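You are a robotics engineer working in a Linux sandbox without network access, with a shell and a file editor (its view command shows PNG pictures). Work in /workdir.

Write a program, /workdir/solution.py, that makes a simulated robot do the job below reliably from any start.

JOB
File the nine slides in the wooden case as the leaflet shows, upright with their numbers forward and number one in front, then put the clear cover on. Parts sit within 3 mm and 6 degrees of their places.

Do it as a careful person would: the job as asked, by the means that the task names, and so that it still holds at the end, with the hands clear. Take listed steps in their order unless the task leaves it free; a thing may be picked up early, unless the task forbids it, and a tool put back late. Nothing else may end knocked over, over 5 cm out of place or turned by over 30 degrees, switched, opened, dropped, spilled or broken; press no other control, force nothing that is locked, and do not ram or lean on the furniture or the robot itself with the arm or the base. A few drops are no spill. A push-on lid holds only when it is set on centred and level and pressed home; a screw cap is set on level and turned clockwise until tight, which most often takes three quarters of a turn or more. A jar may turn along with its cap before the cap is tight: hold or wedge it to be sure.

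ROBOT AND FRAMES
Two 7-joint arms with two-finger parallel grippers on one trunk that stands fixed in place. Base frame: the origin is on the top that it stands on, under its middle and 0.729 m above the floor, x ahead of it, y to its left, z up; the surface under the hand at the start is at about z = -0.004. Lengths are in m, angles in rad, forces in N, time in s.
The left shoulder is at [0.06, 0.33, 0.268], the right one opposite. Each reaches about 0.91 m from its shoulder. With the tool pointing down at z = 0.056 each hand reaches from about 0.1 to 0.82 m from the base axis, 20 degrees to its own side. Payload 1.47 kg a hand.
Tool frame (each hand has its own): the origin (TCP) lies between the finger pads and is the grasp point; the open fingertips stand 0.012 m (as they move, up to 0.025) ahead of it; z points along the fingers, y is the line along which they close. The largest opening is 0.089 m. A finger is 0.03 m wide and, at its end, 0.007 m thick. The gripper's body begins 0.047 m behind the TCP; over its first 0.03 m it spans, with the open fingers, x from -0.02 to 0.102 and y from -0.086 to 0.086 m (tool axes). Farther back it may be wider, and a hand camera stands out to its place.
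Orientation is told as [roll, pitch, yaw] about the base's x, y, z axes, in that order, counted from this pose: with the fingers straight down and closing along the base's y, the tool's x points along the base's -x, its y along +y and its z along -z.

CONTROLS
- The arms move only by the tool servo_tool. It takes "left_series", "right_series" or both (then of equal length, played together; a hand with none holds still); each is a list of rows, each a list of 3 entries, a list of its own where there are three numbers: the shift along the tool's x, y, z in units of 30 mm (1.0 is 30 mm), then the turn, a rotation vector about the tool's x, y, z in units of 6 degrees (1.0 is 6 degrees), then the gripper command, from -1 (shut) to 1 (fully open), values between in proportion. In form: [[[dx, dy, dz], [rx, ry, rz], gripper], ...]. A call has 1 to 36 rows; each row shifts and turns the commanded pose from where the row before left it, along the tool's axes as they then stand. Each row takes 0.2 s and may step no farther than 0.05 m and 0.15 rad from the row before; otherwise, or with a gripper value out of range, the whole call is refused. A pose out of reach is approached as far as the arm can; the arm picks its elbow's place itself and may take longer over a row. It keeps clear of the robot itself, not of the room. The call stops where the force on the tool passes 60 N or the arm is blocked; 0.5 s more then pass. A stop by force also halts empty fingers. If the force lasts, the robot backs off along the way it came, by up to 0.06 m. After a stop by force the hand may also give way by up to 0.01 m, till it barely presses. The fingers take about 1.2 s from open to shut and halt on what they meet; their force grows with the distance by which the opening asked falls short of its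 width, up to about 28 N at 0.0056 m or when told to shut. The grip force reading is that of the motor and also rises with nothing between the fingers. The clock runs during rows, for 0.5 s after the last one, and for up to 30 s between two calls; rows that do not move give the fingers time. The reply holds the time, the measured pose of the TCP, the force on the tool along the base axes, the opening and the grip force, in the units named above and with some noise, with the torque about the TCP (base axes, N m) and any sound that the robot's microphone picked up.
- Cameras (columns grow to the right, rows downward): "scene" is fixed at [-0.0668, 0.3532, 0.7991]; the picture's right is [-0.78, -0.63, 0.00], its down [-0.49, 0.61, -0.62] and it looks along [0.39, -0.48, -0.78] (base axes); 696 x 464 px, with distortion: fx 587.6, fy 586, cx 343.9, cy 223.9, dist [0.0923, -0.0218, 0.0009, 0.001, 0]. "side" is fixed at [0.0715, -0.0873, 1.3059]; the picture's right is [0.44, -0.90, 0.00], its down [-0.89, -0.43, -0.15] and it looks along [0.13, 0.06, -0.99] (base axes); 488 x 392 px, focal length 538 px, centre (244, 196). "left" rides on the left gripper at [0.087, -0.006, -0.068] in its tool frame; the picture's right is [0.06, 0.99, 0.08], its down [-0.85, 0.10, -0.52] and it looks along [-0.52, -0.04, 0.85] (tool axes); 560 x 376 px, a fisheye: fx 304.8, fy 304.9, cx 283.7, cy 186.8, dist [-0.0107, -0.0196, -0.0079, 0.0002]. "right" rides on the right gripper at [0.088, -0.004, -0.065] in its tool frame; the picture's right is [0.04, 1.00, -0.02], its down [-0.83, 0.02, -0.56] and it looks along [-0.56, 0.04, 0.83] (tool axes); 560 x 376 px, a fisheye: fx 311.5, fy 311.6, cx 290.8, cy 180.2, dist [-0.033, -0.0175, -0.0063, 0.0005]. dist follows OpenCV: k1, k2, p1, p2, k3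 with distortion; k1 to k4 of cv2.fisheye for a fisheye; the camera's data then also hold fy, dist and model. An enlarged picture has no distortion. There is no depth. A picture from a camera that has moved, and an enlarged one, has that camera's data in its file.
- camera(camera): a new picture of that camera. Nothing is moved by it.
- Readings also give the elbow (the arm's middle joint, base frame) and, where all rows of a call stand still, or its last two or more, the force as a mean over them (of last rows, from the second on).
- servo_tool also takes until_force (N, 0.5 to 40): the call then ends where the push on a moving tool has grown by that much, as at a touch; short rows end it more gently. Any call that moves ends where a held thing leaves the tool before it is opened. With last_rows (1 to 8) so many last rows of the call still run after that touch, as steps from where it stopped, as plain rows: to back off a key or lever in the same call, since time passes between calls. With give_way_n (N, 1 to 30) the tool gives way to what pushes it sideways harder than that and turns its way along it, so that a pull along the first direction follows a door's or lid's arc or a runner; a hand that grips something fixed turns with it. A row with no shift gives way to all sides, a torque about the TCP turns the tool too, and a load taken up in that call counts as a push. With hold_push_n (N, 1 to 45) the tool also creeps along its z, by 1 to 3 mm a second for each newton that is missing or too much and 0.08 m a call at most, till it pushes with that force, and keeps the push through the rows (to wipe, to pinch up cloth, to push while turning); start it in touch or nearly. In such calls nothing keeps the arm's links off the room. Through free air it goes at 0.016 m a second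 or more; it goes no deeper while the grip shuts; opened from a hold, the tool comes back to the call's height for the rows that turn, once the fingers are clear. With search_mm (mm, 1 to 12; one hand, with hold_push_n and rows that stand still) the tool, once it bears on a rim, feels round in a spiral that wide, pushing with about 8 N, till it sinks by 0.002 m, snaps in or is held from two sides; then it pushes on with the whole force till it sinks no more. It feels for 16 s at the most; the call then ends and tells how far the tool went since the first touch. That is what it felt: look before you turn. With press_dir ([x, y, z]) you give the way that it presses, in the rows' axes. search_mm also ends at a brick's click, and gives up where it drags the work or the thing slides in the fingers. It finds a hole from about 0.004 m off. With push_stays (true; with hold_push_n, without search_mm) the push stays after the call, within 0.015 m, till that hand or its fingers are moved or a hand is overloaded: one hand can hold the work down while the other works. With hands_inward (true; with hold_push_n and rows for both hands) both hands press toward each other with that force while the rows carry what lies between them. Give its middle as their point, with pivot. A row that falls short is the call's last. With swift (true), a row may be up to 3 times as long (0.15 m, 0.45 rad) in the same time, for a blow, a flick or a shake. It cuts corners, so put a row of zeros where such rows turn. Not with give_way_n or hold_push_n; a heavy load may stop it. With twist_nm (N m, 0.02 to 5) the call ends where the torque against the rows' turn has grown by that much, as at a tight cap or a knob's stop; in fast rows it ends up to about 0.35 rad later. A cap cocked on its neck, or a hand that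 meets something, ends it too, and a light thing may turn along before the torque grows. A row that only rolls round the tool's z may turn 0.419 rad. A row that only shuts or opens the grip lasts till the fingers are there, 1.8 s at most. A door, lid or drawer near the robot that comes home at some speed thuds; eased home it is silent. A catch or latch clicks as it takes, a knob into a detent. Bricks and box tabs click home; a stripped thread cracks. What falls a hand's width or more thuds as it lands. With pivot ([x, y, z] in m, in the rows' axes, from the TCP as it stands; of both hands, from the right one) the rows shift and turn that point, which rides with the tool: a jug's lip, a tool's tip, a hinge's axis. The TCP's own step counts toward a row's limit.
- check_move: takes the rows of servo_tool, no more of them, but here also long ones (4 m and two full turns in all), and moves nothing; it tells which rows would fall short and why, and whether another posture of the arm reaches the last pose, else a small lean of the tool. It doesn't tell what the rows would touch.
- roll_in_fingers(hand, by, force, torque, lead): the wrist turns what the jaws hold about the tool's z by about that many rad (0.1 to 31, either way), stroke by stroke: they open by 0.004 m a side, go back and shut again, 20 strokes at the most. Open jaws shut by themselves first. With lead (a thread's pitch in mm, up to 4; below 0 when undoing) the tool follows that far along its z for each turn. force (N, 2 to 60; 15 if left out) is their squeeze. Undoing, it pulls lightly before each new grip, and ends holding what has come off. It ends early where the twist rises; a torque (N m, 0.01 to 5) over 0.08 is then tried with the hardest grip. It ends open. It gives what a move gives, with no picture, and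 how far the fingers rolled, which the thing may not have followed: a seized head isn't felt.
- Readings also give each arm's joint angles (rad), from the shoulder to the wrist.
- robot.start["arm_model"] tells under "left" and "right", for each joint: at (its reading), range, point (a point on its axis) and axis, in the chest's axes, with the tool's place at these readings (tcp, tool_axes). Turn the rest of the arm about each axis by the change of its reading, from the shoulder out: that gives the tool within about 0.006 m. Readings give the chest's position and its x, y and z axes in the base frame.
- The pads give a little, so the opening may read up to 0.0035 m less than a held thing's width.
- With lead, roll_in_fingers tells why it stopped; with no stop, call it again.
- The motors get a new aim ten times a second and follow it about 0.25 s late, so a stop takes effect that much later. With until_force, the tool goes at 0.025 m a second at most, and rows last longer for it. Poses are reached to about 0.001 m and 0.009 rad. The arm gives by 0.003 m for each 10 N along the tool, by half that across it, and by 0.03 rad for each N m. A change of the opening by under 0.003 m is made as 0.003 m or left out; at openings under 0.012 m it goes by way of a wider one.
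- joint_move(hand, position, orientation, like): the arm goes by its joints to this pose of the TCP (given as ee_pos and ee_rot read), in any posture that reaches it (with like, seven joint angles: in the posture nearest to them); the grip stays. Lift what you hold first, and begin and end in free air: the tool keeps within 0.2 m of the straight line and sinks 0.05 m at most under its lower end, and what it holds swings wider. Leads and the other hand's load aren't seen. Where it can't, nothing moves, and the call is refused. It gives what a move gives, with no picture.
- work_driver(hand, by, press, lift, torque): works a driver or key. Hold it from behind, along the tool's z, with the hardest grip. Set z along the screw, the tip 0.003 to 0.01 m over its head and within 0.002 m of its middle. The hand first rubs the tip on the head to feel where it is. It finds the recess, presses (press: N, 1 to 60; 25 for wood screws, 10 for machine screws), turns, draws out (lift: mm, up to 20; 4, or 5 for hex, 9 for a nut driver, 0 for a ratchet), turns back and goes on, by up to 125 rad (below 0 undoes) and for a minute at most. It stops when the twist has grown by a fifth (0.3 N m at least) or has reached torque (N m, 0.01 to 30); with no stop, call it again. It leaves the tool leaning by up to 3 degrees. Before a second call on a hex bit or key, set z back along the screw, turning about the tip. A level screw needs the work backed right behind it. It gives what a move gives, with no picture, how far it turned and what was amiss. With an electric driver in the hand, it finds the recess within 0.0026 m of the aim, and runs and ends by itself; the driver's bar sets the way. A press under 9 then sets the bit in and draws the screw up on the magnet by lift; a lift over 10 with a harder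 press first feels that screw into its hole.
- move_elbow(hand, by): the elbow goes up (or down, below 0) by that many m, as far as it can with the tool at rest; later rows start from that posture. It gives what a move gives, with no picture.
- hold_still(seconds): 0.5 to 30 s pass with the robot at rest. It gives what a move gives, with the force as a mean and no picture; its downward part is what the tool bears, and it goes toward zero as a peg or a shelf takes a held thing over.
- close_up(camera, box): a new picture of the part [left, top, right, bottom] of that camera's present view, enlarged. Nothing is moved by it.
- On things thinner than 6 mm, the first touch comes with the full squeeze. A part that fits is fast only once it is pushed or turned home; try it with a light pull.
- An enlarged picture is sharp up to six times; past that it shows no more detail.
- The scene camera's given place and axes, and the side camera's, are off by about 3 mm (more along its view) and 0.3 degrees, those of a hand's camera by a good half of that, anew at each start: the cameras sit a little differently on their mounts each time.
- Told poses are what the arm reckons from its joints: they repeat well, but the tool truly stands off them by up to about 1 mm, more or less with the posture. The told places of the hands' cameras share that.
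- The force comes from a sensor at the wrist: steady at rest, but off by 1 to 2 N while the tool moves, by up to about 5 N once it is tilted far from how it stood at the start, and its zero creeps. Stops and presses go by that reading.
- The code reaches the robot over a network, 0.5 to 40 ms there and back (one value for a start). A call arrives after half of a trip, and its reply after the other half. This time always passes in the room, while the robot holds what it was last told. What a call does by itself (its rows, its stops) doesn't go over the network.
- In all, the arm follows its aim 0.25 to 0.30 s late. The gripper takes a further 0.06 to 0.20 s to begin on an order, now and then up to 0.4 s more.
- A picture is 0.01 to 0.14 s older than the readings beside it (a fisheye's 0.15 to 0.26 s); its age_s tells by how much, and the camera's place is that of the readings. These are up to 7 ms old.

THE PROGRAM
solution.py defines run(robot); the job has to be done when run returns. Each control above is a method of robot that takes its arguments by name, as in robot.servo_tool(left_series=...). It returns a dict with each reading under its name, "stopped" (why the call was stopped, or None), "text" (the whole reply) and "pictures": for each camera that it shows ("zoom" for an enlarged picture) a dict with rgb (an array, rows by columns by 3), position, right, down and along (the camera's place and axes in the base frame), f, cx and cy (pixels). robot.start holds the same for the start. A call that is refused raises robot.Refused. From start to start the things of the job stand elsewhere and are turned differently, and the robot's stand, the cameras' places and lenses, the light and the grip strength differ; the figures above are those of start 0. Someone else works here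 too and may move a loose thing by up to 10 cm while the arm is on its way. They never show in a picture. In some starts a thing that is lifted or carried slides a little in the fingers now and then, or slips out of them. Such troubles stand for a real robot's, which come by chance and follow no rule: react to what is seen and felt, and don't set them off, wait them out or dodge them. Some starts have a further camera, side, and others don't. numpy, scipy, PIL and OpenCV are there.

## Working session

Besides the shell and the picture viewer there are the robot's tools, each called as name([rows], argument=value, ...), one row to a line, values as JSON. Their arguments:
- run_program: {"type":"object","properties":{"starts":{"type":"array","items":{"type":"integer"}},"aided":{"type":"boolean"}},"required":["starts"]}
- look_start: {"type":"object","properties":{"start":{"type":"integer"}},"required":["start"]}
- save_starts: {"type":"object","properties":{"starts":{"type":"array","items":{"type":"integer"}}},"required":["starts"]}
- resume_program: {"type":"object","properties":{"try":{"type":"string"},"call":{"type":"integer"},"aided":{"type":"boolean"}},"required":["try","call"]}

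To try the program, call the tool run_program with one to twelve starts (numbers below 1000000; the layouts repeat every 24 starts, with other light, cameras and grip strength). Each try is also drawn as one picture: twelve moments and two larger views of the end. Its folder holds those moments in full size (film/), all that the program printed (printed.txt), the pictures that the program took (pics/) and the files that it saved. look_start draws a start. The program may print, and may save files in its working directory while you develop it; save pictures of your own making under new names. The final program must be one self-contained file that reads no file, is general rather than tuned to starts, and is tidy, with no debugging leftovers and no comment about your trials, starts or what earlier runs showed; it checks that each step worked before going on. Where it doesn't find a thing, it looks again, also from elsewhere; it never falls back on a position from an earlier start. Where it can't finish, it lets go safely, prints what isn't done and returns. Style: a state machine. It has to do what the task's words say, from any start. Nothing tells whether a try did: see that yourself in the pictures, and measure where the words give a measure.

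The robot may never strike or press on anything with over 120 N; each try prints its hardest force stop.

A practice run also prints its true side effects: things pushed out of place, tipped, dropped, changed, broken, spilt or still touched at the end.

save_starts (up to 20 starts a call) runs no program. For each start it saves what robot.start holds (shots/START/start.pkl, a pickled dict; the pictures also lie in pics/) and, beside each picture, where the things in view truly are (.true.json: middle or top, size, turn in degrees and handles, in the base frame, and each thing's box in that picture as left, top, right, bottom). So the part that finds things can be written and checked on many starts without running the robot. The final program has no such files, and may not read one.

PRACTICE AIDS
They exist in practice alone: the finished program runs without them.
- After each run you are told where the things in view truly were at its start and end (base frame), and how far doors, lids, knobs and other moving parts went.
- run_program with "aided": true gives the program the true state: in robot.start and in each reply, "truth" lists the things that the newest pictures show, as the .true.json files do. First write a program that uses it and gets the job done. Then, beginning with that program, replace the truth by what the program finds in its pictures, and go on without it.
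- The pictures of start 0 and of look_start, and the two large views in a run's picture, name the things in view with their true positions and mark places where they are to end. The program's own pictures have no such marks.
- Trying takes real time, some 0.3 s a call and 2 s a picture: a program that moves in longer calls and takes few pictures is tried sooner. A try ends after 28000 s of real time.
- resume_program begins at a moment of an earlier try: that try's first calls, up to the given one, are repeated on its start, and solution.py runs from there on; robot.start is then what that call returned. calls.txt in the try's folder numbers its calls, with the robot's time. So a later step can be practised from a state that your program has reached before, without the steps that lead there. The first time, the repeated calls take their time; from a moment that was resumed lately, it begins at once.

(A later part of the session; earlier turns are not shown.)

```bash
cd /workdir && cat src/p3_fit.py src/p4_things.py
```

```text
# ---------------------------------------------------------------- fitting outlines to pictures
# An outline is an array with one row for each sample: its point, its tangent, its outward
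# direction (all in the thing's own frame) and the kind of contrast expected there.

ANY, WOOD, DARK = range(3)


def edge(a, b, outward, kind, spacing):
    count = max(2, int(np.linalg.norm(b - a) / spacing))
    points = a + (np.arange(count)[:, None] + 0.5) / count * (b - a)
    return np.hstack([points, np.tile(np.r_[unit(b - a), outward, kind], (count, 1))])


def box_outline(low, high, eye, kind, spacing, radius=0.0):
    """The silhouette of a box with rounded edges as it is seen from eye."""
    bounds, rows = {-1: low + radius, 1: high - radius}, [np.zeros((0, 10))]
    for k in range(3):
        i, j = (k + 1) % 3, (k + 2) % 3
        for si in (-1, 1):
            for sj in (-1, 1):
                a = bounds[-1].copy()
                a[i], a[j] = bounds[si][i], bounds[sj][j]
                if (si * (eye - a)[i] > 0) != (sj * (eye - a)[j] > 0):
                    b = a.copy()
                    b[k] = bounds[1][k]
                    outward = unit(np.cross(b - a, eye - a))
                    outward *= np.sign(si * outward[i] + sj * outward[j])
                    rows.append(edge(a + radius * outward, b + radius * outward, outward, kind, spacing))
    return np.vstack(rows)


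class Trace:
    """The contrast that one view shows across each visible sample of an outline."""

    def __init__(self, view, pose, outline, offsets, blocks=()):
        rows = outline(pose.local(view.eye))
        self.view, self.offsets, self.total = view, offsets, len(rows)
        rows = rows[view.sees(pose.world(rows[:, :3]), blocks)]
        self.points, self.tangents, self.kinds = rows[:, :3], rows[:, 3:6], rows[:, 9].astype(int)
        self.pixels, along, out = (view.project(pose.world(self.points + 1e-4 * way))
                                   for way in (0, rows[:, 3:6], rows[:, 6:9]))
        tangent = unit(along - self.pixels)
        self.normals = tangent[:, ::-1] * [1, -1]
        self.normals *= np.sign(((out - self.pixels) * self.normals).sum(1))[:, None]
        self.density = view.lens.focal[0] / view.pose.local(pose.world(self.points))[:, 2]
        self.strength = np.zeros((len(rows), len(offsets)))
        if len(rows):
            centres = self.pixels[:, None] + (self.density[:, None] * offsets)[..., None] * self.normals[:, None]
            gap = (np.maximum(0.9, 0.6 * self.density * (offsets[1] - offsets[0]))[:, None] * self.normals)[:, None]
            run = (np.clip(0.5 * MM * self.density, 0.7, 3)[:, None] * tangent)[:, None]
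            inner, outer = (sum(view.at(centres + side * gap + k * run) for k in (-1, 0, 1)) / 3 for side in (-1, 1))
            step = inner - outer
            contrast = np.choose(self.kinds[:, None], [np.linalg.norm(step, axis=-1),
                                                       1.5 * (step[..., 0] - step[..., 2]), -1.7 * step.mean(-1)])
            self.strength = np.maximum(contrast, 0) / (0.5 + (inner + outer).mean(-1) / 2)

    def moves(self, pose, camera=None):
        """How far each sample moves across its edge (m) when the thing, or the camera, has this pose."""
        pixels = self.view.lens.pixels((camera or self.view.pose).local(pose.world(self.points)))
        return ((pixels - self.pixels) * self.normals).sum(1) / self.density

    def peaks(self, expected, radius):
        """Offset and weight of the best edge near the expected offset of each sample."""
        s = self.strength
        is_peak = (s[:, 1:-1] >= s[:, :-2]) & (s[:, 1:-1] > s[:, 2:])
        near = np.exp(-0.5 * ((self.offsets[1:-1] - expected[:, None]) / radius) ** 2)
        best = np.argmax(is_peak * s[:, 1:-1] * near, axis=1) + 1
        index = np.arange(len(s))
        before, peak, after = s[index, best - 1], s[index, best], s[index, best + 1]
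        fraction = np.clip(0.5 * (before - after) / (before - 2 * peak + after - 1e-9), -0.5, 0.5)
        weight = peak ** 2 / (peak ** 2 + 0.07 ** 2) * is_peak[index, best - 1]
        return self.offsets[best] + fraction * (self.offsets[1] - self.offsets[0]), weight


class Fit:
    """The pose near a guess at which an outline agrees best with the views.

    spread gives how far the guess may be off: shifts, turns (in the thing's axes) and scale.
    support is the share of the visible outline that lies on an edge, seen the share visible."""

    def __init__(self, guess, outline, views, spread, blocks=(), reach=None):
        spread = np.array(spread, float)
        self.pose, self.traces, self.support, self.supports, self.seen = guess, [], 0.0, [0.0], 0.0
        reach = reach or spread[:3].max() + 1.5 * MM
        total = np.zeros(7)
        for search, span in ((True, reach), (False, 1.5 * MM)):
            offsets = np.linspace(-span, span, 2 * int(np.clip(span / (0.15 * MM), 12, 40)) + 1)
            traces = [Trace(view, self.pose, outline, offsets, blocks) for view in views]
            self.traces = [trace for trace in traces if len(trace.points) >= 8]
            if not self.traces:
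                return
            slopes = [np.array([t.moves(self.pose.nudged(1e-3 * step)) * 1e3 for step in np.diag(spread)]).T
                      for t in self.traces]
            x = self.search(np.vstack(slopes), offsets) if search else np.zeros(7)
            x = self.refine(x, slopes, total, max(0.35 * MM, 1.5 * (offsets[1] - offsets[0])))
            self.pose, total = self.pose.nudged(x * spread), total + x
        self.seen = sum(len(t.points) for t in self.traces) / sum(t.total for t in self.traces)

    def support_of(self, chosen):
        """The support among the samples that chosen(trace) picks."""
        return float(np.concatenate([np.zeros(1)] + [t.weight[chosen(t)] for t in self.traces]).mean())

    def weakest(self, *axes):
        """The least support among the edges that run along each of these axes."""
        return min(self.support_of(lambda trace: np.abs(trace.tangents[:, axis]) > 0.7) for axis in axes)

    def shows(self, support, each_way):
        """Whether the outline has this support in all, and each_way along two directions at least."""
        return self.support > support and sorted(self.weakest(axis) for axis in range(3))[1] > each_way

    def search(self, slopes, offsets):
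        strength = np.vstack([trace.strength for trace in self.traces])
        merit, step = strength / (strength + 0.15), offsets[1] - offsets[0]
        random, best = np.random.default_rng(0), np.zeros((1, 7))
        rows = np.arange(len(merit))
        for width, count in ((1.0, 1500), (0.35, 800), (0.12, 500), (0.04, 300)):
            tried = best[random.integers(len(best), size=count)] + random.uniform(-width, width, (count, 7))
            tried = np.vstack([best, np.clip(tried, -1.2, 1.2)])
            slack = max(0.5, 0.1 * width * len(offsets) / 2)
            soft = ndimage.gaussian_filter1d(ndimage.maximum_filter1d(merit, 1 + 2 * int(slack / 2)), slack)
            soft[:, [0, -1]] = 0
            bins = np.clip(np.rint((tried @ slopes.T - offsets[0]) / step), 0, len(offsets) - 1).astype(int)
            score = soft[rows, bins].mean(1) - 0.004 * (tried ** 2).sum(1)
            best = tried[np.argsort(-score)[:25]]
        return best[0]

    def refine(self, x, slopes, total, radius):
        for factor in (1.6, 1.3, 1, 1):
            normal, right, agreed = np.eye(7) * 4, -(total + x) * 4, []
            for trace, slope in zip(self.traces, slopes):
                near = factor * max(radius, 0.8 / trace.density.mean())
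                offset, weight = trace.peaks(slope @ x, near)
                error = offset - slope @ x
                agreed.append(weight * np.exp(-0.5 * (error / near) ** 2))
                weighted = slope.T * agreed[-1] / near ** 2
                normal, right = normal + weighted @ slope, right + weighted @ error
                trace.found, trace.weight = offset, agreed[-1]
            x = x + np.linalg.solve(normal, right)
        self.supports = [float(weights.mean()) for weights in agreed]
        self.support = float(np.concatenate(agreed).mean())
        return x


# ---------------------------------------------------------------- the things of the job
# Sizes are nominal; the common scale of the set is measured on the case.
# Case and cover: origin under the middle, x from the front to the back.
# Slide: origin in the middle, z up, the number on the face toward -x.

NUMBERS, BLANK = range(1, 10), 0
PITCH, FLOOR, SHOULDER, RIM = 18 * MM, 11.4 * MM, 26 * MM, 35.3 * MM
BOARD = vec(-102.5, -250, -5) * MM, vec(102.5, 250, 0) * MM
CASE_BOX = vec(-99, -46, 0) * MM, vec(99, 46, 35.3) * MM
PLINTH = vec(-97.9, -45.4, 0) * MM, vec(97.9, 45.4, 6) * MM
CASE_BODY = vec(-90.7, -35.7, 6) * MM, vec(90.7, 35.7, 26) * MM
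CASE_WALLS = [(vec(-86, 20.8, 0) * MM, vec(86, 31, 35.3) * MM), (vec(81.4, -31, 0) * MM, vec(86, 31, 35.3) * MM)]
NAME_PLATE = vec(-92, -21, 5) * MM, vec(-90, 21, 27) * MM
PAPER = vec(81, 20) * MM
SLIDE = vec(1.5, 25, 25) * MM
LEANING = vec(2.4, 26, 25) * MM
HOLDER = vec(-7, -18, -26) * MM, vec(7, 18, -15) * MM
SLOT_PLAY = 0.5 * MM, 1 * MM, 3 * MM, 0.03, 0.04, 0.02, 0
WINDOW = vec(0, -17.5, -14.5) * MM, vec(0, 17.5, 8.5) * MM
LABEL_HEIGHT, LABEL_TYPE_SIZE = 16.3 * MM, 1.6
COVER_BODY = vec(-89, -34, 0) * MM, vec(89, 34, 43) * MM
COVER_BOX = vec(-89, -34, 0) * MM, vec(89, 34, 53.8) * MM
KNOB = vec(-20, -8, 42.5) * MM, vec(20, 8, 53.8) * MM

# The digits 1 to 9 as printed on the case's floor: 28 rows of 24 dots, 0.25 mm each.
DOT = 0.25 * MM
GLYPHS = [np.unpackbits(np.frombuffer(bytes.fromhex(text), np.uint8)).reshape(28, 24).astype(np.float32) for text in (
    "00000000fc0003fc0007fc000ffc001f7c001c7c00107c00007c00007c00007c00007c00007c00007c00"
    "007c00007c00007c00007c00007c00007c00007c0000fe001ffff01ffff01ffff01fffe0000000000000",
    "00000001ff0007ff8007ffc00fefe01f83e01f03e00e01e00003e00003e00007e00007c0000fc0003f80"
    "007f0000fe0001f80003f00007e0000fc0000f80001f80001ffff01ffff01ffff01fffe0000000000000",
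    "00000000ff0003ffc007ffe00fffe00f83e00f01f00f01f00001f00001e00003e0003fc0007f00007f00"
    "007fc00007e00001f00001f00001f01f01f01f81f00fc3f00fffe007ffe003ff80007e00000000000000",
    "000000001f80001f80003f80003f80007f8000ff8000f78001e78003c78003c7800787800f07800f0780"
    "1e07801c07803c07c07ffff07ffff87ffff87ffff8000fc0000780000780000780000780000000000000",
    "0000000fffe00fffe00fffe00fffc00f80000f00000f00000f00000f00000fff801fffc01fffe01fcfe0"
    "0f03f00001f00001f00001f00001f00001f01f01f01f83e00fffe00fffc007ff8001fe00000000000000",
    "000000007f0001ff8003ffc003ffe007c3e00781c00f80000f80000f00000f0e001f3f801fffc01fffe0"
    "1fc3f01f81f01f01f00f00f00f00f00f81f00f81f007c3f007ffe003ffc001ff80007f00000000000000",
    "0000000000003fffe03fffe03fffe01fffe00003e00003c00007c0000f80000f00001f00001e00003e00"
    "007c00007c0000f80000f80000f80001f00001f00001f00003f00003e00003e00003e00003e000000000",
    "00000000000000fe0003ff8007ffc007e7e00f83f00f81f00f81f00f81f00f81f00783e007e7c003ff80"
    "01ff8007ffc00fc3e00f81f01f01f01f00f01f00f01f01f00f81f00fc3f007ffe003ffc000ff00000000",
    "000000000000007e0003ff8007ffc00fffc00fc7e00f83e01f81f01f01f01f01f01f01f01f81f00f83f0"
    "0fe7f007fff003fff001f9f00001f00001f00001e00f03e00f83e00fffc007ff8003ff0001fe00000000",
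)]


def slot_x(number):
    return (number - 5) * PITCH


def slot_pose(case, number):
    return case @ Pose([slot_x(number), 0, FLOOR + SLIDE[2]])


def case_walls(case):
    return [Box(case.turned(UP * side), *wall) for side in (0, np.pi) for wall in CASE_WALLS]


def slide_box(pose, margin=0.0):
    return Box(pose, -SLIDE - margin, SLIDE + margin)


def ground_box(level):
    return Box(Pose(UP * level), [-2, -2, -2], [2, 2, 0])


def floor_digit_outline(number):
    ink = cv2.GaussianBlur(cv2.resize(np.pad(GLYPHS[number - 1], 2), None, fx=4, fy=4), (0, 0), 2.5)
    contours, _ = cv2.findContours((ink > 0.45).astype(np.uint8), cv2.RETR_LIST, cv2.CHAIN_APPROX_NONE)
    column, row = np.vstack(contours)[::18, 0].T
    by_row, by_column = np.gradient(ink)
    flat = np.zeros(len(row))
    outward = unit(np.c_[by_row[row, column], by_column[row, column], flat])
    points = np.c_[slot_x(number) - 5.4 * MM + (63.5 - row) * DOT / 4, (55.5 - column) * DOT / 4, flat + FLOOR]
    return np.c_[points, np.cross(UP, outward), outward, flat + DARK]


def floor_outline():
    rows = [floor_digit_outline(number) for number in NUMBERS]
    for side in (-1, 1):
        x, y = side * PAPER
        rows.append(edge(vec(-0.96 * x, y, FLOOR), vec(0.96 * x, y, FLOOR), vec(0, -side, 0), DARK, 3 * MM))
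        rows.append(edge(vec(x, -0.9 * y, FLOOR), vec(x, 0.9 * y, FLOOR), vec(-side, 0, 0), WOOD, 3 * MM))
    return np.vstack(rows)


FLOOR_OUTLINE = floor_outline()


def case_blocks(case, filed):
    return case_walls(case) + [slide_box(slot_pose(case, number), 0.5 * MM) for number in filed]


def case_outline(filed):
    """Plinth, wooden body, and as much of the printed floor as lies outside the filed slides' shade."""
    origin, floor = Pose(np.zeros(3)), FLOOR_OUTLINE
    blocks = case_blocks(origin, filed)
    for number in filed:
        floor = floor[np.abs(floor[:, 0] - slot_x(number)) > 0.7 * PITCH]

    def outline(eye):
        plinth = box_outline(*PLINTH, eye, DARK, 4 * MM)
        plinth = plinth[~Box(origin, *CASE_BODY).hides(plinth[:, :3], eye)]
        body = box_outline(*CASE_BODY, eye, WOOD, 3 * MM)
        body = body[Box(origin, *NAME_PLATE).distance(body[:, :3]) > 0]
        rows = np.vstack([plinth, body, floor])
        return rows[~np.any([block.hides(rows[:, :3], eye) for block in blocks], axis=0)]
    return outline


def slide_rim(eye):
    return box_outline(-SLIDE, SLIDE, eye, ANY, 1.5 * MM, radius=1.15 * MM)


def slide_outline(eye):
    rows = [slide_rim(eye)]
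    if abs(unit(eye)[0]) > 0.2:
        face = vec(np.sign(eye[0]) * SLIDE[0], 0, 0)
        rows.append(box_outline(WINDOW[0] + face, WINDOW[1] + face, 100 * face, ANY, 2.5 * MM))
    return np.vstack(rows)


def knob_outline(eye):
    return box_outline(*KNOB, eye, DARK, 1.2 * MM, radius=1.5 * MM)


def read_label(pose, view, blocks=()):
    """The number on the face that the view shows, BLANK for a plain face, None if it cannot be told."""
    way = unit(pose.local(view.eye))
    side, step = np.sign(way[0]), DOT * LABEL_TYPE_SIZE
    points = pose.world(grid([side * SLIDE[0]], side * np.arange(-17.5, 18) * step,
                             LABEL_HEIGHT - np.arange(-19.5, 20) * step))
    if abs(way[0]) < 0.15:
        return None
    patch = np.ascontiguousarray(view.colours(points).mean(-1).T)
    if patch[8:-8, 8:-8].std() < 0.06 * (patch.mean() + 0.2):
        return BLANK if view.sees(points, blocks).mean() > 0.8 else None
    scores = [cv2.matchTemplate(-patch, cv2.GaussianBlur(glyph, (0, 0), 0.9), cv2.TM_CCOEFF_NORMED).max()
              for glyph in GLYPHS]
    note('label', int(np.argmax(scores)) + 1, np.sort(scores)[:-3:-1])
    return int(np.argmax(scores)) + 1 if max(scores) > 0.8 else None


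# ---------------------------------------------------------------- finding things

class Plan:
    """A level grid on which views are laid out and searched."""

    def __init__(self, centre, half, step):
        self.step = step
        self.xs, self.ys = (np.arange(c - h, c + h, step) for c, h in zip(centre, half))

    def points(self, z):
        return grid(self.xs, self.ys, [z])

    def picture(self, view, z):
        points = self.points(z)
        seen = cv2.resize(view.sees(points[::4, ::4]).astype(np.float32), points.shape[1::-1])
        return view.colours(points), (seen > 0.99).astype(np.float32)

    def mean(self, image, yaw, *rectangles):
        """Weighted means of the image over rectangles (x, y, half x, half y, weight) turned by yaw."""
        extent = int(max(np.hypot(abs(x) + a, abs(y) + b) for x, y, a, b, _ in rectangles) / self.step) + 1
        span = np.arange(-extent, extent + 1) * self.step
        local, kernel = grid(span, span, [0]) @ turn_z(yaw), 0
        for x, y, a, b, weight in rectangles:
            inside = np.clip((vec(a, b) - np.abs(local[..., :2] - [x, y])) / self.step + 0.5, 0, 1).prod(-1)
            kernel = kernel + weight * inside / inside.sum()
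        return cv2.filter2D(image.astype(np.float32), -1, kernel.astype(np.float32), borderType=cv2.BORDER_CONSTANT)

    def best(self, score_at, yaws, count, apart, z):
        """The places and yaws with the highest scores."""
        top, top_yaw = np.full((len(self.xs), len(self.ys)), -np.inf), np.zeros((len(self.xs), len(self.ys)))
        for yaw in yaws:
            score = score_at(yaw)
            top, top_yaw = np.maximum(top, score), np.where(score > top, yaw, top_yaw)
        rows, columns = np.nonzero(top == ndimage.maximum_filter(top, 1 + 2 * int(apart / self.step)))
        order = np.argsort(-top[rows, columns])[:count]
        return [(vec(self.xs[i], self.ys[j], z), top_yaw[i, j]) for i, j in zip(rows[order], columns[order])]


def edge_map(picture, seen):
    """A function that gives, for a direction, how clearly each cell lies on an edge across it."""
    brightness = 0.5 + picture.mean(-1, keepdims=True)
    along_x, along_y = (slope * 2 / brightness for slope in np.gradient(picture, axis=(0, 1)))
    xx, xy, yy = (along_x ** 2).sum(-1), (along_x * along_y).sum(-1), (along_y ** 2).sum(-1)

    def across(yaw):
        c, s = np.cos(yaw), np.sin(yaw)
        power = np.maximum(c * c * xx + 2 * c * s * xy + s * s * yy, 0)
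        return seen * power / (power + 4 * np.maximum(xx + yy - power, 0) + 0.09 ** 2)
    return across


def best_fit(fits):
    return max(fits, key=lambda fit: fit.support)


def distinct(fits, apart):
    kept = []
    for fit in sorted(fits, key=lambda fit: -fit.support):
        if all(np.linalg.norm(fit.pose.p - other.pose.p) > apart for other in kept):
            kept.append(fit)
    return kept


def case_candidates(view, centre, half, scale):
    """Places where a wooden box stands on a dark plinth."""
    plan, slopes = Plan(centre, np.add(half, 0.1), 2 * MM), []
    for z, weights in ((0.002, (-0.6, -0.6, -0.6)), (CASE_BODY[0][2], (1.5, 0, -1.5)), (CASE_BODY[1][2], (1.5, 0, -1.5))):
        picture, seen = plan.picture(view, centre[2] + z)
        slopes.append(np.stack(np.gradient(picture @ weights), -1) * (seen / (0.5 + picture.mean(-1)))[..., None])
    to_eye = (view.eye - plan.points(0))[..., :2]
    within = (np.abs(plan.points(0) - centre)[..., :2] < half).all(-1)

    def clear(drop):
        return cv2.dilate(np.maximum(drop, 0) / (np.abs(drop) + 0.06), np.ones((3, 3)))

    def score_at(yaw):
        sides = []
        for quarter in range(4):
            way, axis = yaw + quarter * np.pi / 2, quarter % 2
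            outward = turn_z(way)[:2, 0]
            dark, near, far = (clear(-slope @ outward) for slope in slopes)
            sides.append(sum(plan.mean(image, way, (box[1][axis] * scale, 0, MM, 0.9 * box[1][1 - axis] * scale, weight))
                             for image, box, weight in ((dark, PLINTH, 0.5), (np.where(to_eye @ outward > 0, near, far), CASE_BODY, 1))))
        return np.sqrt(np.maximum(sides, 0)).sum(0) * within
    guesses = plan.best(score_at, np.radians(np.arange(-90, 90, 3)), 4, 0.015, centre[2])
    return [Pose(p, turn_z(yaw), scale) for p, yaw in guesses]


def fit_case(guesses, view, filed):
    """The best fit of the case near any of these rough guesses."""
    spread = 0.009, 0.005, 0, 0, 0, 0.05, 0.03
    return best_fit(Fit(guess @ Pose(np.zeros(3), scale=scale), case_outline(filed), [view], spread)
                    for guess in guesses for scale in (0.95, 1, 1.05))


def find_board(view, case):
    """The board on which the case stands, with its x pointing away from the robot."""
    plan, (length, width, _) = Plan(case.p, (0.26, 0.42), 3 * MM), BOARD[1] * case.scale
    across = edge_map(*plan.picture(view, case.p[2]))
    near = (np.abs(plan.points(0) - case.p)[..., :2] < 0.12).all(-1)

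    def score_at(yaw):
        sides = [plan.mean(across(way), way, (distance, 0, 2 * MM, extent, 1))
                 for way, (distance, extent) in zip(yaw + np.arange(4) * np.pi / 2, 2 * [(length, width), (width, length)])]
        return np.sqrt(np.maximum(sides, 0) + 0.1).sum(0) * near
    (p, yaw), = plan.best(score_at, np.radians(np.arange(-30, 31, 1.0)), 1, 0.01, case.p[2])
    return Pose(p, turn_z(yaw), case.scale)


def find_standing_slides(views, centre, half, level, scale):
    """Upright slides: a top edge and two sides that show in all views alike."""
    plan, (thick, wide, high) = Plan(centre, (half, half), 1 * MM), SLIDE * scale
    tops, posts, seen_by = [], 0, 0
    for view in views:
        picture, seen = plan.picture(view, level + 2 * high - 0.4 * MM)
        tops.append(edge_map(picture, seen))
        seen_by = seen_by + seen
        beside = unit(np.cross(UP, plan.points(0) - view.eye)) * MM
        for z in np.linspace(0.5, 1.8, 5) * high + level:
            a, b = view.colours(plan.points(z) + beside), view.colours(plan.points(z) - beside)
            power = ((a - b) ** 2).sum(-1) / (0.5 + a.mean(-1)) ** 2
            posts = posts + seen * power / (power + 0.09 ** 2) / 5
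    posts = ndimage.maximum_filter(posts, 3)

    def score_at(yaw):
        score = plan.mean(posts, yaw, (0, wide, MM, MM, 0.4), (0, -wide, MM, MM, 0.4))
        facing = [(plan.points(0) - view.eye) @ turn_z(yaw)[:, 0] > 0 for view in views]
        edges = [top(yaw) for top in tops]
        for side in (-1, 1):
            image, x = sum(e * (f == (side > 0)) for e, f in zip(edges, facing)), side * thick
            score = score + plan.mean(image, yaw, (x, 0, 0.7 * MM, 0.9 * wide, 1),
                                      (x, 1.35 * wide, 0.7 * MM, 0.2 * wide, -0.3),
                                      (x, -1.35 * wide, 0.7 * MM, 0.2 * wide, -0.3))
        return score / np.maximum(seen_by, 2.4)
    guesses = plan.best(score_at, np.radians(np.arange(-90, 90, 4)), 24, 6 * MM, level + high)
    fits = [Fit(Pose(p, turn_z(yaw), scale), slide_outline, views, [0.002, 0.005, 0.002, 0, 0.02, 0.06, 0], reach=0.004)
            for p, yaw in guesses]
    return distinct([fit for fit in fits if len(fit.traces) > 1], 12 * MM)


def plain_quadrangles(plan, view, z):
    """The corners, on the plan, of four-cornered patches of one colour and of about a slide's size."""
    picture, seen = plan.picture(view, z)
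    change = np.linalg.norm(np.concatenate(np.gradient(picture, axis=(0, 1)), -1), axis=-1) / (0.5 + picture.mean(-1))
    found = []
    for limit in (0.012, 0.02, 0.035, 0.06, 0.1):
        plain = cv2.morphologyEx(((change < limit) * seen).astype(np.uint8), cv2.MORPH_OPEN, np.ones((2, 2)))
        for contour in cv2.findContours(plain, cv2.RETR_LIST, cv2.CHAIN_APPROX_SIMPLE)[0]:
            hull = cv2.convexHull(contour).astype(np.float32)
            area = cv2.contourArea(hull)
            if len(hull) < 4 or not 3e-4 < area * plan.step ** 2 < 4e-3:
                continue
            quadrangle = cv2.approxPolyN(hull, 4, ensure_convex=True).reshape(-1, 2)
            if len(quadrangle) == 4 and area > 0.88 * cv2.contourArea(quadrangle):
                points = np.c_[quadrangle[:, ::-1] * plan.step + [plan.xs[0], plan.ys[0]], np.full(4, z)]
                if all(np.linalg.norm(points[:, None] - other, axis=-1).min(1).max() > 4 * MM for other in found):
                    found.append(points)
    return found


def rough_support(pose, views, shifts):
    """How clearly a slide's rim shows in all views, for each shift of the pose."""
    run = np.linspace(-0.8, 0.8, 6) * SLIDE[1]
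    rim = np.vstack([grid([0], run, [-SLIDE[2], SLIDE[2]]), grid([0], [-SLIDE[1], SLIDE[1]], run).swapaxes(0, 1)]).reshape(-1, 3)
    total = 0
    for view in views:
        inner, outer = (view.colours(pose.world(rim * size) + shifts[:, None]) for size in (0.86, 1.16))
        contrast = np.linalg.norm(inner - outer, axis=-1)
        uneven = np.linalg.norm(inner - np.median(inner, axis=1, keepdims=True), axis=-1)
        total = total + (contrast / (contrast + 2 * uneven + 0.08)).mean(1)
    return total / len(views)


def fit_any_way_up(guess, views, spread, blocks=()):
    """A slide near the guess. Its window lies off the middle and tells which edge is the top."""
    return best_fit(Fit(guess.turned([quarter * np.pi / 2, 0, 0]), slide_outline, views, spread, blocks)
                    for quarter in range(4))


def find_fallen_slides(views, centre, half, level, scale, blocks):
    """Slides that lie or lean in any way, by their plain square frames."""
    plan, guesses = Plan(centre, (half, half), 0.6 * MM), []
    square = np.array([[-1.0, 1, 0], [1, 1, 0], [1, -1, 0], [-1, -1, 0]]) * SLIDE[1] * scale
    for view in views:
        for points in plain_quadrangles(plan, view, level):
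            rays = (points - view.eye) @ TOOL_DOWN
            _, spins, places, _ = cv2.solvePnPGeneric(square, rays[:, :2] / rays[:, 2:], np.eye(3), None, flags=cv2.SOLVEPNP_IPPE)
            for spin, place in zip(spins, places):
                pose = Pose(view.eye + TOOL_DOWN @ place.ravel(), TOOL_DOWN @ turn(spin), scale).turned([0, np.pi / 2, 0])
                if abs(pose.p[2] - level - 0.02) < 0.08:
                    ray = pose.p - view.eye
                    shifts = (level + np.arange(-0.006, 0.075, 0.0015) - pose.p[2])[:, None] * ray / ray[2]
                    support = rough_support(pose, views, shifts)
                    guesses.append((support.max(), pose.shifted(shifts[support.argmax()])))
    guesses.sort(key=lambda guess: -guess[0])
    fits = [Fit(pose, slide_rim, views, [0.004, 0.004, 0.004, 0.08, 0.2, 0.2, 0], blocks) for _, pose in guesses[:40]]
    fits = distinct([fit for fit in fits if len(fit.traces) > 1 and fit.support > 0.4], 12 * MM)
    return [fit_any_way_up(fit.pose, views, [0.002, 0.002, 0.002, 0.04, 0.08, 0.08, 0], blocks) for fit in fits]


def solid_ones(fits, solids):
    """The fitted slides that cut neither into the solids nor into a slide that fits better."""
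    kept, solids = [], list(solids)
    for fit in distinct(fits, 8 * MM):
        sheet = Box(fit.pose, -SLIDE * [0, 0.9, 0.9], SLIDE * [0, 0.9, 0.9]).points(1 * MM)
        if all(solid.distance(sheet).min() > -1 * MM for solid in solids):
            kept.append(fit)
            solids.append(slide_box(fit.pose))
    return kept


def find_cover(views, centre, half, level, scale):
    """The clear cover, by its dark knob."""
    plan = Plan(centre, (half, half), 1.5 * MM)
    laid = [plan.picture(view, level + KNOB[1][2] * scale) for view in views]
    light = np.log(np.max([picture.max(-1) * seen for picture, seen in laid], axis=0) + 0.1)
    light[sum(seen for _, seen in laid) < 2] = np.median(light)
    x, y, _ = KNOB[1] * scale

    def score_at(yaw):
        sides = [(0, y + 0.005, x, 0.003), (0, -y - 0.005, x, 0.003), (x + 0.005, 0, 0.003, y), (-x - 0.005, 0, 0.003, y)]
        return np.min([plan.mean(light, yaw, (0, 0, x - MM, y - MM, -1), (*side, 1)) for side in sides], axis=0)
    guesses = plan.best(score_at, np.radians(np.arange(-90, 90, 7.5)), 5, 0.015, level)
    fits = [Fit(Pose(p, turn_z(yaw), scale), knob_outline, views, [0.004, 0.003, 0.005, 0, 0, 0.12, 0]) for p, yaw in guesses]
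    return max(fits, key=lambda fit: fit.support * (len(fit.traces) > 1))


def calibrate_camera(case, fits, with_scale):
    """The case's pose and the error of the camera's mount that explain the fits from all sides."""
    traces = [fit.traces[0] for fit in fits]
    free = vec(1, 1, 1, 0, 0, 1, with_scale)

    def residuals(x):
        pose, mount, wobble = case.nudged(x[:7] * free), np.r_[x[7:13], 0], x[13:].reshape(-1, 3)
        errors = [(t.moves(pose, t.view.told.nudged(mount).shifted(w)) - t.found) * np.sqrt(t.weight) / (0.5 * MM)
                  for t, w in zip(traces, wobble)]
        return np.concatenate([*errors, x[:7] / 0.1, x[7:10] / (2 * MM), x[10:13] / 0.003, x[13:] / (0.2 * MM)])
    x = least_squares(residuals, np.zeros(13 + 3 * len(traces)), x_scale=MM, max_nfev=15).x
    return case.nudged(x[:7] * free), Pose(np.zeros(3)).nudged(np.r_[x[7:13], 0]), np.abs(x[13:]).max()
```

```bash
cd /workdir && cat src/p5_arm.py src/p6_grip.py
```

```text
# ---------------------------------------------------------------- arms

class Trouble(Exception):
    """A step did not work."""


class Link:
    """The robot and its newest readings."""

    def __init__(self, robot):
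        self.robot, self.readings, self.at_rest = robot, robot.start, True

    def call(self, control, **arguments):
        try:
            reply = getattr(self.robot, control)(**arguments)
        except self.robot.Refused as refusal:
            raise Trouble(f"{control} was refused: {refusal}")
        if "left_ee_pos" in reply:
            self.readings, self.at_rest = reply, control == "hold_still"
        return reply

    def rest(self):
        """Pictures lag behind the readings, so the arms must have stood for a moment."""
        if not self.at_rest:
            self.call("hold_still", seconds=0.5)


class Arm:
    FULL_OPENING = 0.0888
    SIGHT = 0.34          # angle from the tool's z to the middle of the camera's free field
    POST_RADIUS = 0.08    # room that the hand leaves round the arms' bases and the mast between them

    def __init__(self, link, name):
        self.link, self.name = link, name
        self.side = 1 if name == "left" else -1
        start = link.robot.start
        self.model = {key: np.array(value, float) for key, value in start["arm_model"][name].items()}
        self.chest = Pose(start["chest position"], np.array(start["chest axes"], float).T)
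        self.shoulder = self.chest.world(self.model["point"][0])
        self.opening = self.FULL_OPENING
        picture = link.call("camera", camera=name)["pictures"][name]
        self.lens = Lens(picture)
        self.mount = self.pose.inverse() @ camera_pose(picture)
        self.correction = Pose(np.zeros(3))
        self.home = Pose([0.44, 0.32 * self.side, 0.42], tool_axes(self.side * np.pi / 2))

    def read(self, key):
        return np.array(self.link.readings[f"{self.name}_{key}"], float)

    @property
    def pose(self):
        return Pose(self.read("ee_pos"), Rotation.from_euler("xyz", self.read("ee_rot")).as_matrix() @ TOOL_DOWN)

    @property
    def joints(self):
        return self.read("joint angles")

    @property
    def width(self):
        return float(self.read("grip_width"))

    @property
    def force(self):
        return self.read("wrist_force")

    @property
    def parked(self):
        return np.linalg.norm(self.pose.p - self.home.p) < 0.03

    # kinematics

    def azimuth(self, point):
        return np.arctan2(point[1] - self.shoulder[1], point[0] - self.shoulder[0])

    def forward(self, joints):
        """The tool's pose, and a point and the axis of each joint."""
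        frame, points, axes = self.chest, [], []
        for point, axis, change in zip(self.model["point"], self.model["axis"], joints - self.model["at"]):
            points.append(frame.world(point))
            axes.append(frame.R @ axis)
            R = turn(unit(axis) * change)
            frame = frame @ Pose(point - R @ point, R)
        return frame @ Pose(self.model["tcp"], self.model["tool_axes"].T), np.array(points), np.array(axes)

    def lean(self, joints):
        """How far the elbow stands beside the upright plane through shoulder and wrist."""
        points = self.forward(joints)[1]
        return unit(np.cross(UP, points[4] - self.shoulder)) @ (points[3] - self.shoulder)

    def solve(self, goal, reserve=0.06):
        """Joint angles that reach the pose with the elbow high and some reserve in each joint, or None."""
        low, high = self.model["range"].T.copy()
        low[2:6], high[2:5] = (-1.26, 0.6, -1.56, 0.09), (1.26, high[3] + 0.03, 1.56)
        low, high = low + reserve, high - reserve
        azimuth = self.azimuth(goal.world([0, 0, -0.2]))
        twist = wrap(self.side * (yaw_of(goal) - azimuth) - np.pi)
        for q7 in (twist, -np.sign(twist) * 2.9):
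            q = np.clip([-self.side * azimuth, -0.2, 0, 2.2, 0, 1.1, q7], low, high)
            for step in range(40):
                tool, points, axes = self.forward(q)
                beside = unit(np.cross(UP, points[4] - self.shoulder))
                pull = 0.3 if step < 20 else 0.0
                elbow = np.cross(axes, points[3] - points) @ beside * (np.arange(7) < 3)
                jacobian = np.vstack([np.cross(axes, tool.p - points).T, 0.3 * axes.T, pull * elbow])
                error = np.r_[goal.p - tool.p, 0.3 * cv2.Rodrigues(goal.R @ tool.R.T)[0].ravel(),
                              -pull * beside @ (points[3] - self.shoulder)]
                if np.abs(error[:6]).max() < 1 * MM and abs(error[6]) < 3 * MM:
                    break
                free = np.ones(7)
                for _ in range(2):
                    part = jacobian * free
                    change = part.T @ np.linalg.solve(part @ part.T + 1e-4 * np.eye(7), error)
                    free = ~(((q <= low) & (change < 0)) | ((q >= high) & (change > 0)))
                q = np.clip(q + change * min(1, 0.5 / (np.abs(change).max() + 1e-9)), low, high)
            else:
                continue
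            if abs(self.lean(q)) < 0.16:
                return q
        return None

    def posture(self, goal):
        for reserve in (0.06, -0.06):
            joints = self.solve(goal, reserve)
            if joints is not None:
                return joints
        raise Trouble(f"the {self.name} hand cannot reach {goal.p.round(3)}")

    def post_distance(self, points):
        posts = self.shoulder[:2] * [[1, 1], [1, -1], [0, 0]]
        low = points[points[:, 2] < self.shoulder[2]]
        return np.linalg.norm(low[:, None, :2] - posts, axis=-1).min(initial=1) - self.POST_RADIUS

    def reaches(self, *goals, opening=FULL_OPENING):
        return all(self.post_distance(goal.world(hand_points(opening))) > 0 and self.solve(goal) is not None
                   for goal in goals)

    # motion

    def servo(self, steps, **options):
        """Plays steps given in the tool's own frame. Returns whether a touch that was asked for ended them."""
        grip = float(np.clip(2 * self.opening / self.FULL_OPENING - 1, -1, 1))
        rows = [[(step.p / 0.03).tolist(), (rotvec_of(step.R) / np.radians(6)).tolist(), grip] for step in steps]
        for first in range(0, len(rows), 36):
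            reply = self.link.call("servo_tool", **{f"{self.name}_series": rows[first:first + 36]}, **options)
            if reply["stopped"]:
                if "until_force" in options and "force" in reply["stopped"]:
                    return True
                raise Trouble(reply["stopped"])
        return False

    def glide(self, *goals, stride=0.035, **options):
        """Goes through the poses in straight lines."""
        steps, last = [], self.pose
        for goal in goals:
            start, spin = last, rotvec_of(goal.R @ last.R.T)
            count = int(max(np.linalg.norm(goal.p - start.p) / stride, np.linalg.norm(spin) / 0.14)) + 1
            for t in np.arange(1, count + 1) / count:
                pose = Pose(start.p + t * (goal.p - start.p), turn(t * spin) @ start.R)
                steps.append(last.inverse() @ pose)
                last = pose
        return self.servo(steps, **options)

    def arrive(self, goal, stride=0.035):
        """Goes to the pose and makes sure that it got there."""
        for _ in range(3):
            self.glide(goal, stride=stride)
            if self.pose.near(goal, 3 * MM, 0.025):
                return
        raise Trouble(f"the {self.name} hand fell short of {goal.p.round(3)}")

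    def move_to(self, point, stride=0.012):
        """Goes to the point without turning, which is more exact than a move that also turns."""
        self.glide(Pose(point, self.pose.R), stride=stride)

    def feel_to(self, point, force=5, stride=0.004):
        """Goes toward the point until it touches. Returns how far short of the point it ends."""
        if self.glide(Pose(point, self.pose.R), stride=stride, until_force=force):
            self.glide(Pose(point, self.pose.R), stride=0.002, until_force=force)
        return np.linalg.norm(point - self.pose.p)

    def back_off(self, distance):
        self.move_to(self.pose.world([0, 0, -distance]))

    def set_opening(self, opening):
        self.opening = opening
        self.servo([Pose(np.zeros(3))] * 2)

    def swing(self, goal, joints):
        angles = Rotation.from_matrix(goal.R @ TOOL_DOWN).as_euler("xyz")
        reply = self.link.call("joint_move", hand=self.name, position=goal.p.tolist(),
                               orientation=angles.tolist(), like=joints.tolist())
        if reply["stopped"]:
            raise Trouble(reply["stopped"])

    def upright(self, point, twist):
        """The pose at the point with the fingers down and the last joint at about this angle."""
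        return Pose(point, tool_axes(self.azimuth(point) + self.side * (np.clip(twist, -2.7, 2.7) + np.pi)))

    def travel(self, goal, height, middle):
        """Goes to the pose, no lower than height on the way. Long turns of the wrist are made
        by the joints and near the middle of the work, which keeps elbow and camera off the room."""
        joints = self.posture(goal)
        start, end = (pose.at_height(max(height, pose.p[2])) for pose in (self.pose, goal))
        if abs(joints[6] - self.joints[6]) > 1.7 or abs(self.lean(self.joints) - self.lean(joints)) > 0.1:
            places = sorted(np.linspace(start.p, end.p, 9), key=lambda p: np.linalg.norm((p - middle)[:2]))
            for x, y, z in (*places, middle):
                point = vec(min(x, middle[0] + 0.03), y, max(z, middle[2] + 0.14))
                after = self.upright(point, joints[6])
                posture = self.solve(after)
                if posture is not None and self.post_distance(point[None]) > 0.13:
                    self.glide(start, self.upright(point, self.joints[6]))
                    self.swing(after, posture)
                    start = after
                    break
        self.glide(start, end, goal)

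    def park(self):
        if not self.parked:
            self.glide(self.pose.at_height(max(0.34, self.pose.p[2])), stride=0.045)
            self.swing(self.home, self.solve(self.home))

    # seeing

    def viewpoint(self, eye, target, yaw):
        """The tool pose of this yaw whose camera is at eye and sees target clear of the fingers."""
        way = turn_z(yaw).T @ (target - eye)
        R = tool_axes(yaw, self.SIGHT - np.arctan2(way[0], -way[2]))
        return Pose(eye - R @ self.mount.p, R)

    def look(self, points=None):
        """A picture from the hand's camera, enlarged to the points if any are given."""
        self.link.rest()
        if points is None:
            picture = self.link.call("camera", camera=self.name)["pictures"][self.name]
        else:
            pixels = self.lens.pixels((self.pose @ self.mount @ self.correction).local(points))
            low = np.clip(pixels.min(0) - 6, 0, self.lens.size - 40)
            high = np.clip(pixels.max(0) + 6, low + 40, self.lens.size)
            box = [int(v) for v in (*low, *high)]
            picture = self.link.call("close_up", camera=self.name, box=box)["pictures"]["zoom"]
        return View(picture, self.correction, finger_boxes(self.pose, self.width, 2.5 * MM))


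# ---------------------------------------------------------------- grips

class Grip:
    """A way to hold a thing: the fingertips' pose in its frame, the width between them and how far they enclose it."""

    def __init__(self, tips, width, depth, cost, play=9 * MM):
        self.tool = tips @ Pose([0, 0, -fingertip(width)])
        self.width, self.opening, self.depth, self.cost = width, width + play, depth, cost

    def on(self, pose):
        return pose.rigid() @ self.tool

    def thing(self, tool, scale):
        return tool @ self.tool.inverse() @ Pose(np.zeros(3), scale=scale)

    def slid_to(self, tool):
        grip = copy.copy(self)
        grip.tool = tool
        return grip


def slide_grips(scale):
    """Grips on the faces from each edge, and grips across two edges from many angles."""
    thick, half, _ = SLIDE * scale
    grips = []
    for quarter, camera in itertools.product(range(4), (0, np.pi)):
        rolled = Pose(np.zeros(3), turn([quarter * np.pi / 2, 0, 0]))
        for depth, offset in itertools.product((18, 11, 6), (0, -12, 12, -24, 24)):
            tips = Pose([0, offset * MM, half - depth * MM], tool_axes(camera + np.pi / 2))
            grips.append(Grip(rolled @ tips, 2 * thick, depth * MM, 0.04 * (18 - depth) + 0.015 * abs(offset)))
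        for angle, offset in itertools.product((0, -15, 15, -30, 30, -75, 75, -90, 90), (0, -8, 8, -16, 16, -24, 24)):
            steep = abs(angle) < 45
            if abs(offset) < 10 or not steep:
                tips = Pose(UP * steep * 10 * MM, turn([0, np.radians(angle), 0]) @ tool_axes(camera))
                cost = 0.6 + 0.01 * abs(offset) + 0.15 * (quarter % 2)
                grips.append(Grip(rolled @ tips @ Pose([offset * MM, 0, MM]), 2 * half, 18 * MM, cost))
    return grips


def cover_grips(scale):
    """Deep grips across the cover's sides, and grips on its knob."""
    _, half, top = COVER_BODY[1] * scale
    grips = []
    for quarter in range(4):
        axes, cost = tool_axes(quarter * np.pi / 2), (0, 0.4, 0.1, 0.4)[quarter]
        knob = 2 * KNOB[1][1 - quarter % 2] * scale
        grips.append(Grip(Pose(UP * (top + 1.5 * MM), axes), knob, 12 * MM, cost + 0.5, play=14 * MM))
        if quarter % 2 == 0:
            grips.append(Grip(Pose(UP * (top - 28 * MM), axes), 2 * half, 28 * MM, cost, play=12 * MM))
    return grips


def clearance(tool, opening, obstacles):
    points = tool.world(hand_points(opening))
    return min(box.distance(points).min() for box in obstacles)


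def case_solids(case):
    """The case as an obstacle. Its tops are set low, since a guarded touch from above does no harm."""
    low = case.shifted(-UP * 2.5 * MM)
    sides = [Box(low.turned(UP * side), CASE_BODY[0] * [1, -0.8, 0], CASE_BODY[1]) for side in (0, np.pi)]
    return case_walls(low) + sides + [Box(low, *PLINTH), Box(low, CASE_BODY[0], vec(*CASE_BODY[1][:2], FLOOR))]


def meeting_poses(giver, given, taken, middle):
    """Poses of a slide in the air at which each hand comes from its own side and from above."""
    a, b = given.tool.R[:, 2], taken.tool.R[:, 2]
    if a @ b < -0.9:
        return
    across, up = unit(b - a) * giver.side, -unit(a + b)
    level = np.array([np.cross(across, up), across, up])
    for height, x, yaw, roll in itertools.product((0.13, 0.2), (0.33, 0.38), (0, 0.4, -0.4), (0, 0.25, -0.25)):
        yield Pose([x, np.clip(middle[1], -0.05, 0.1), middle[2] + height], turn_z(yaw) @ turn([roll, 0, 0]) @ level)
```

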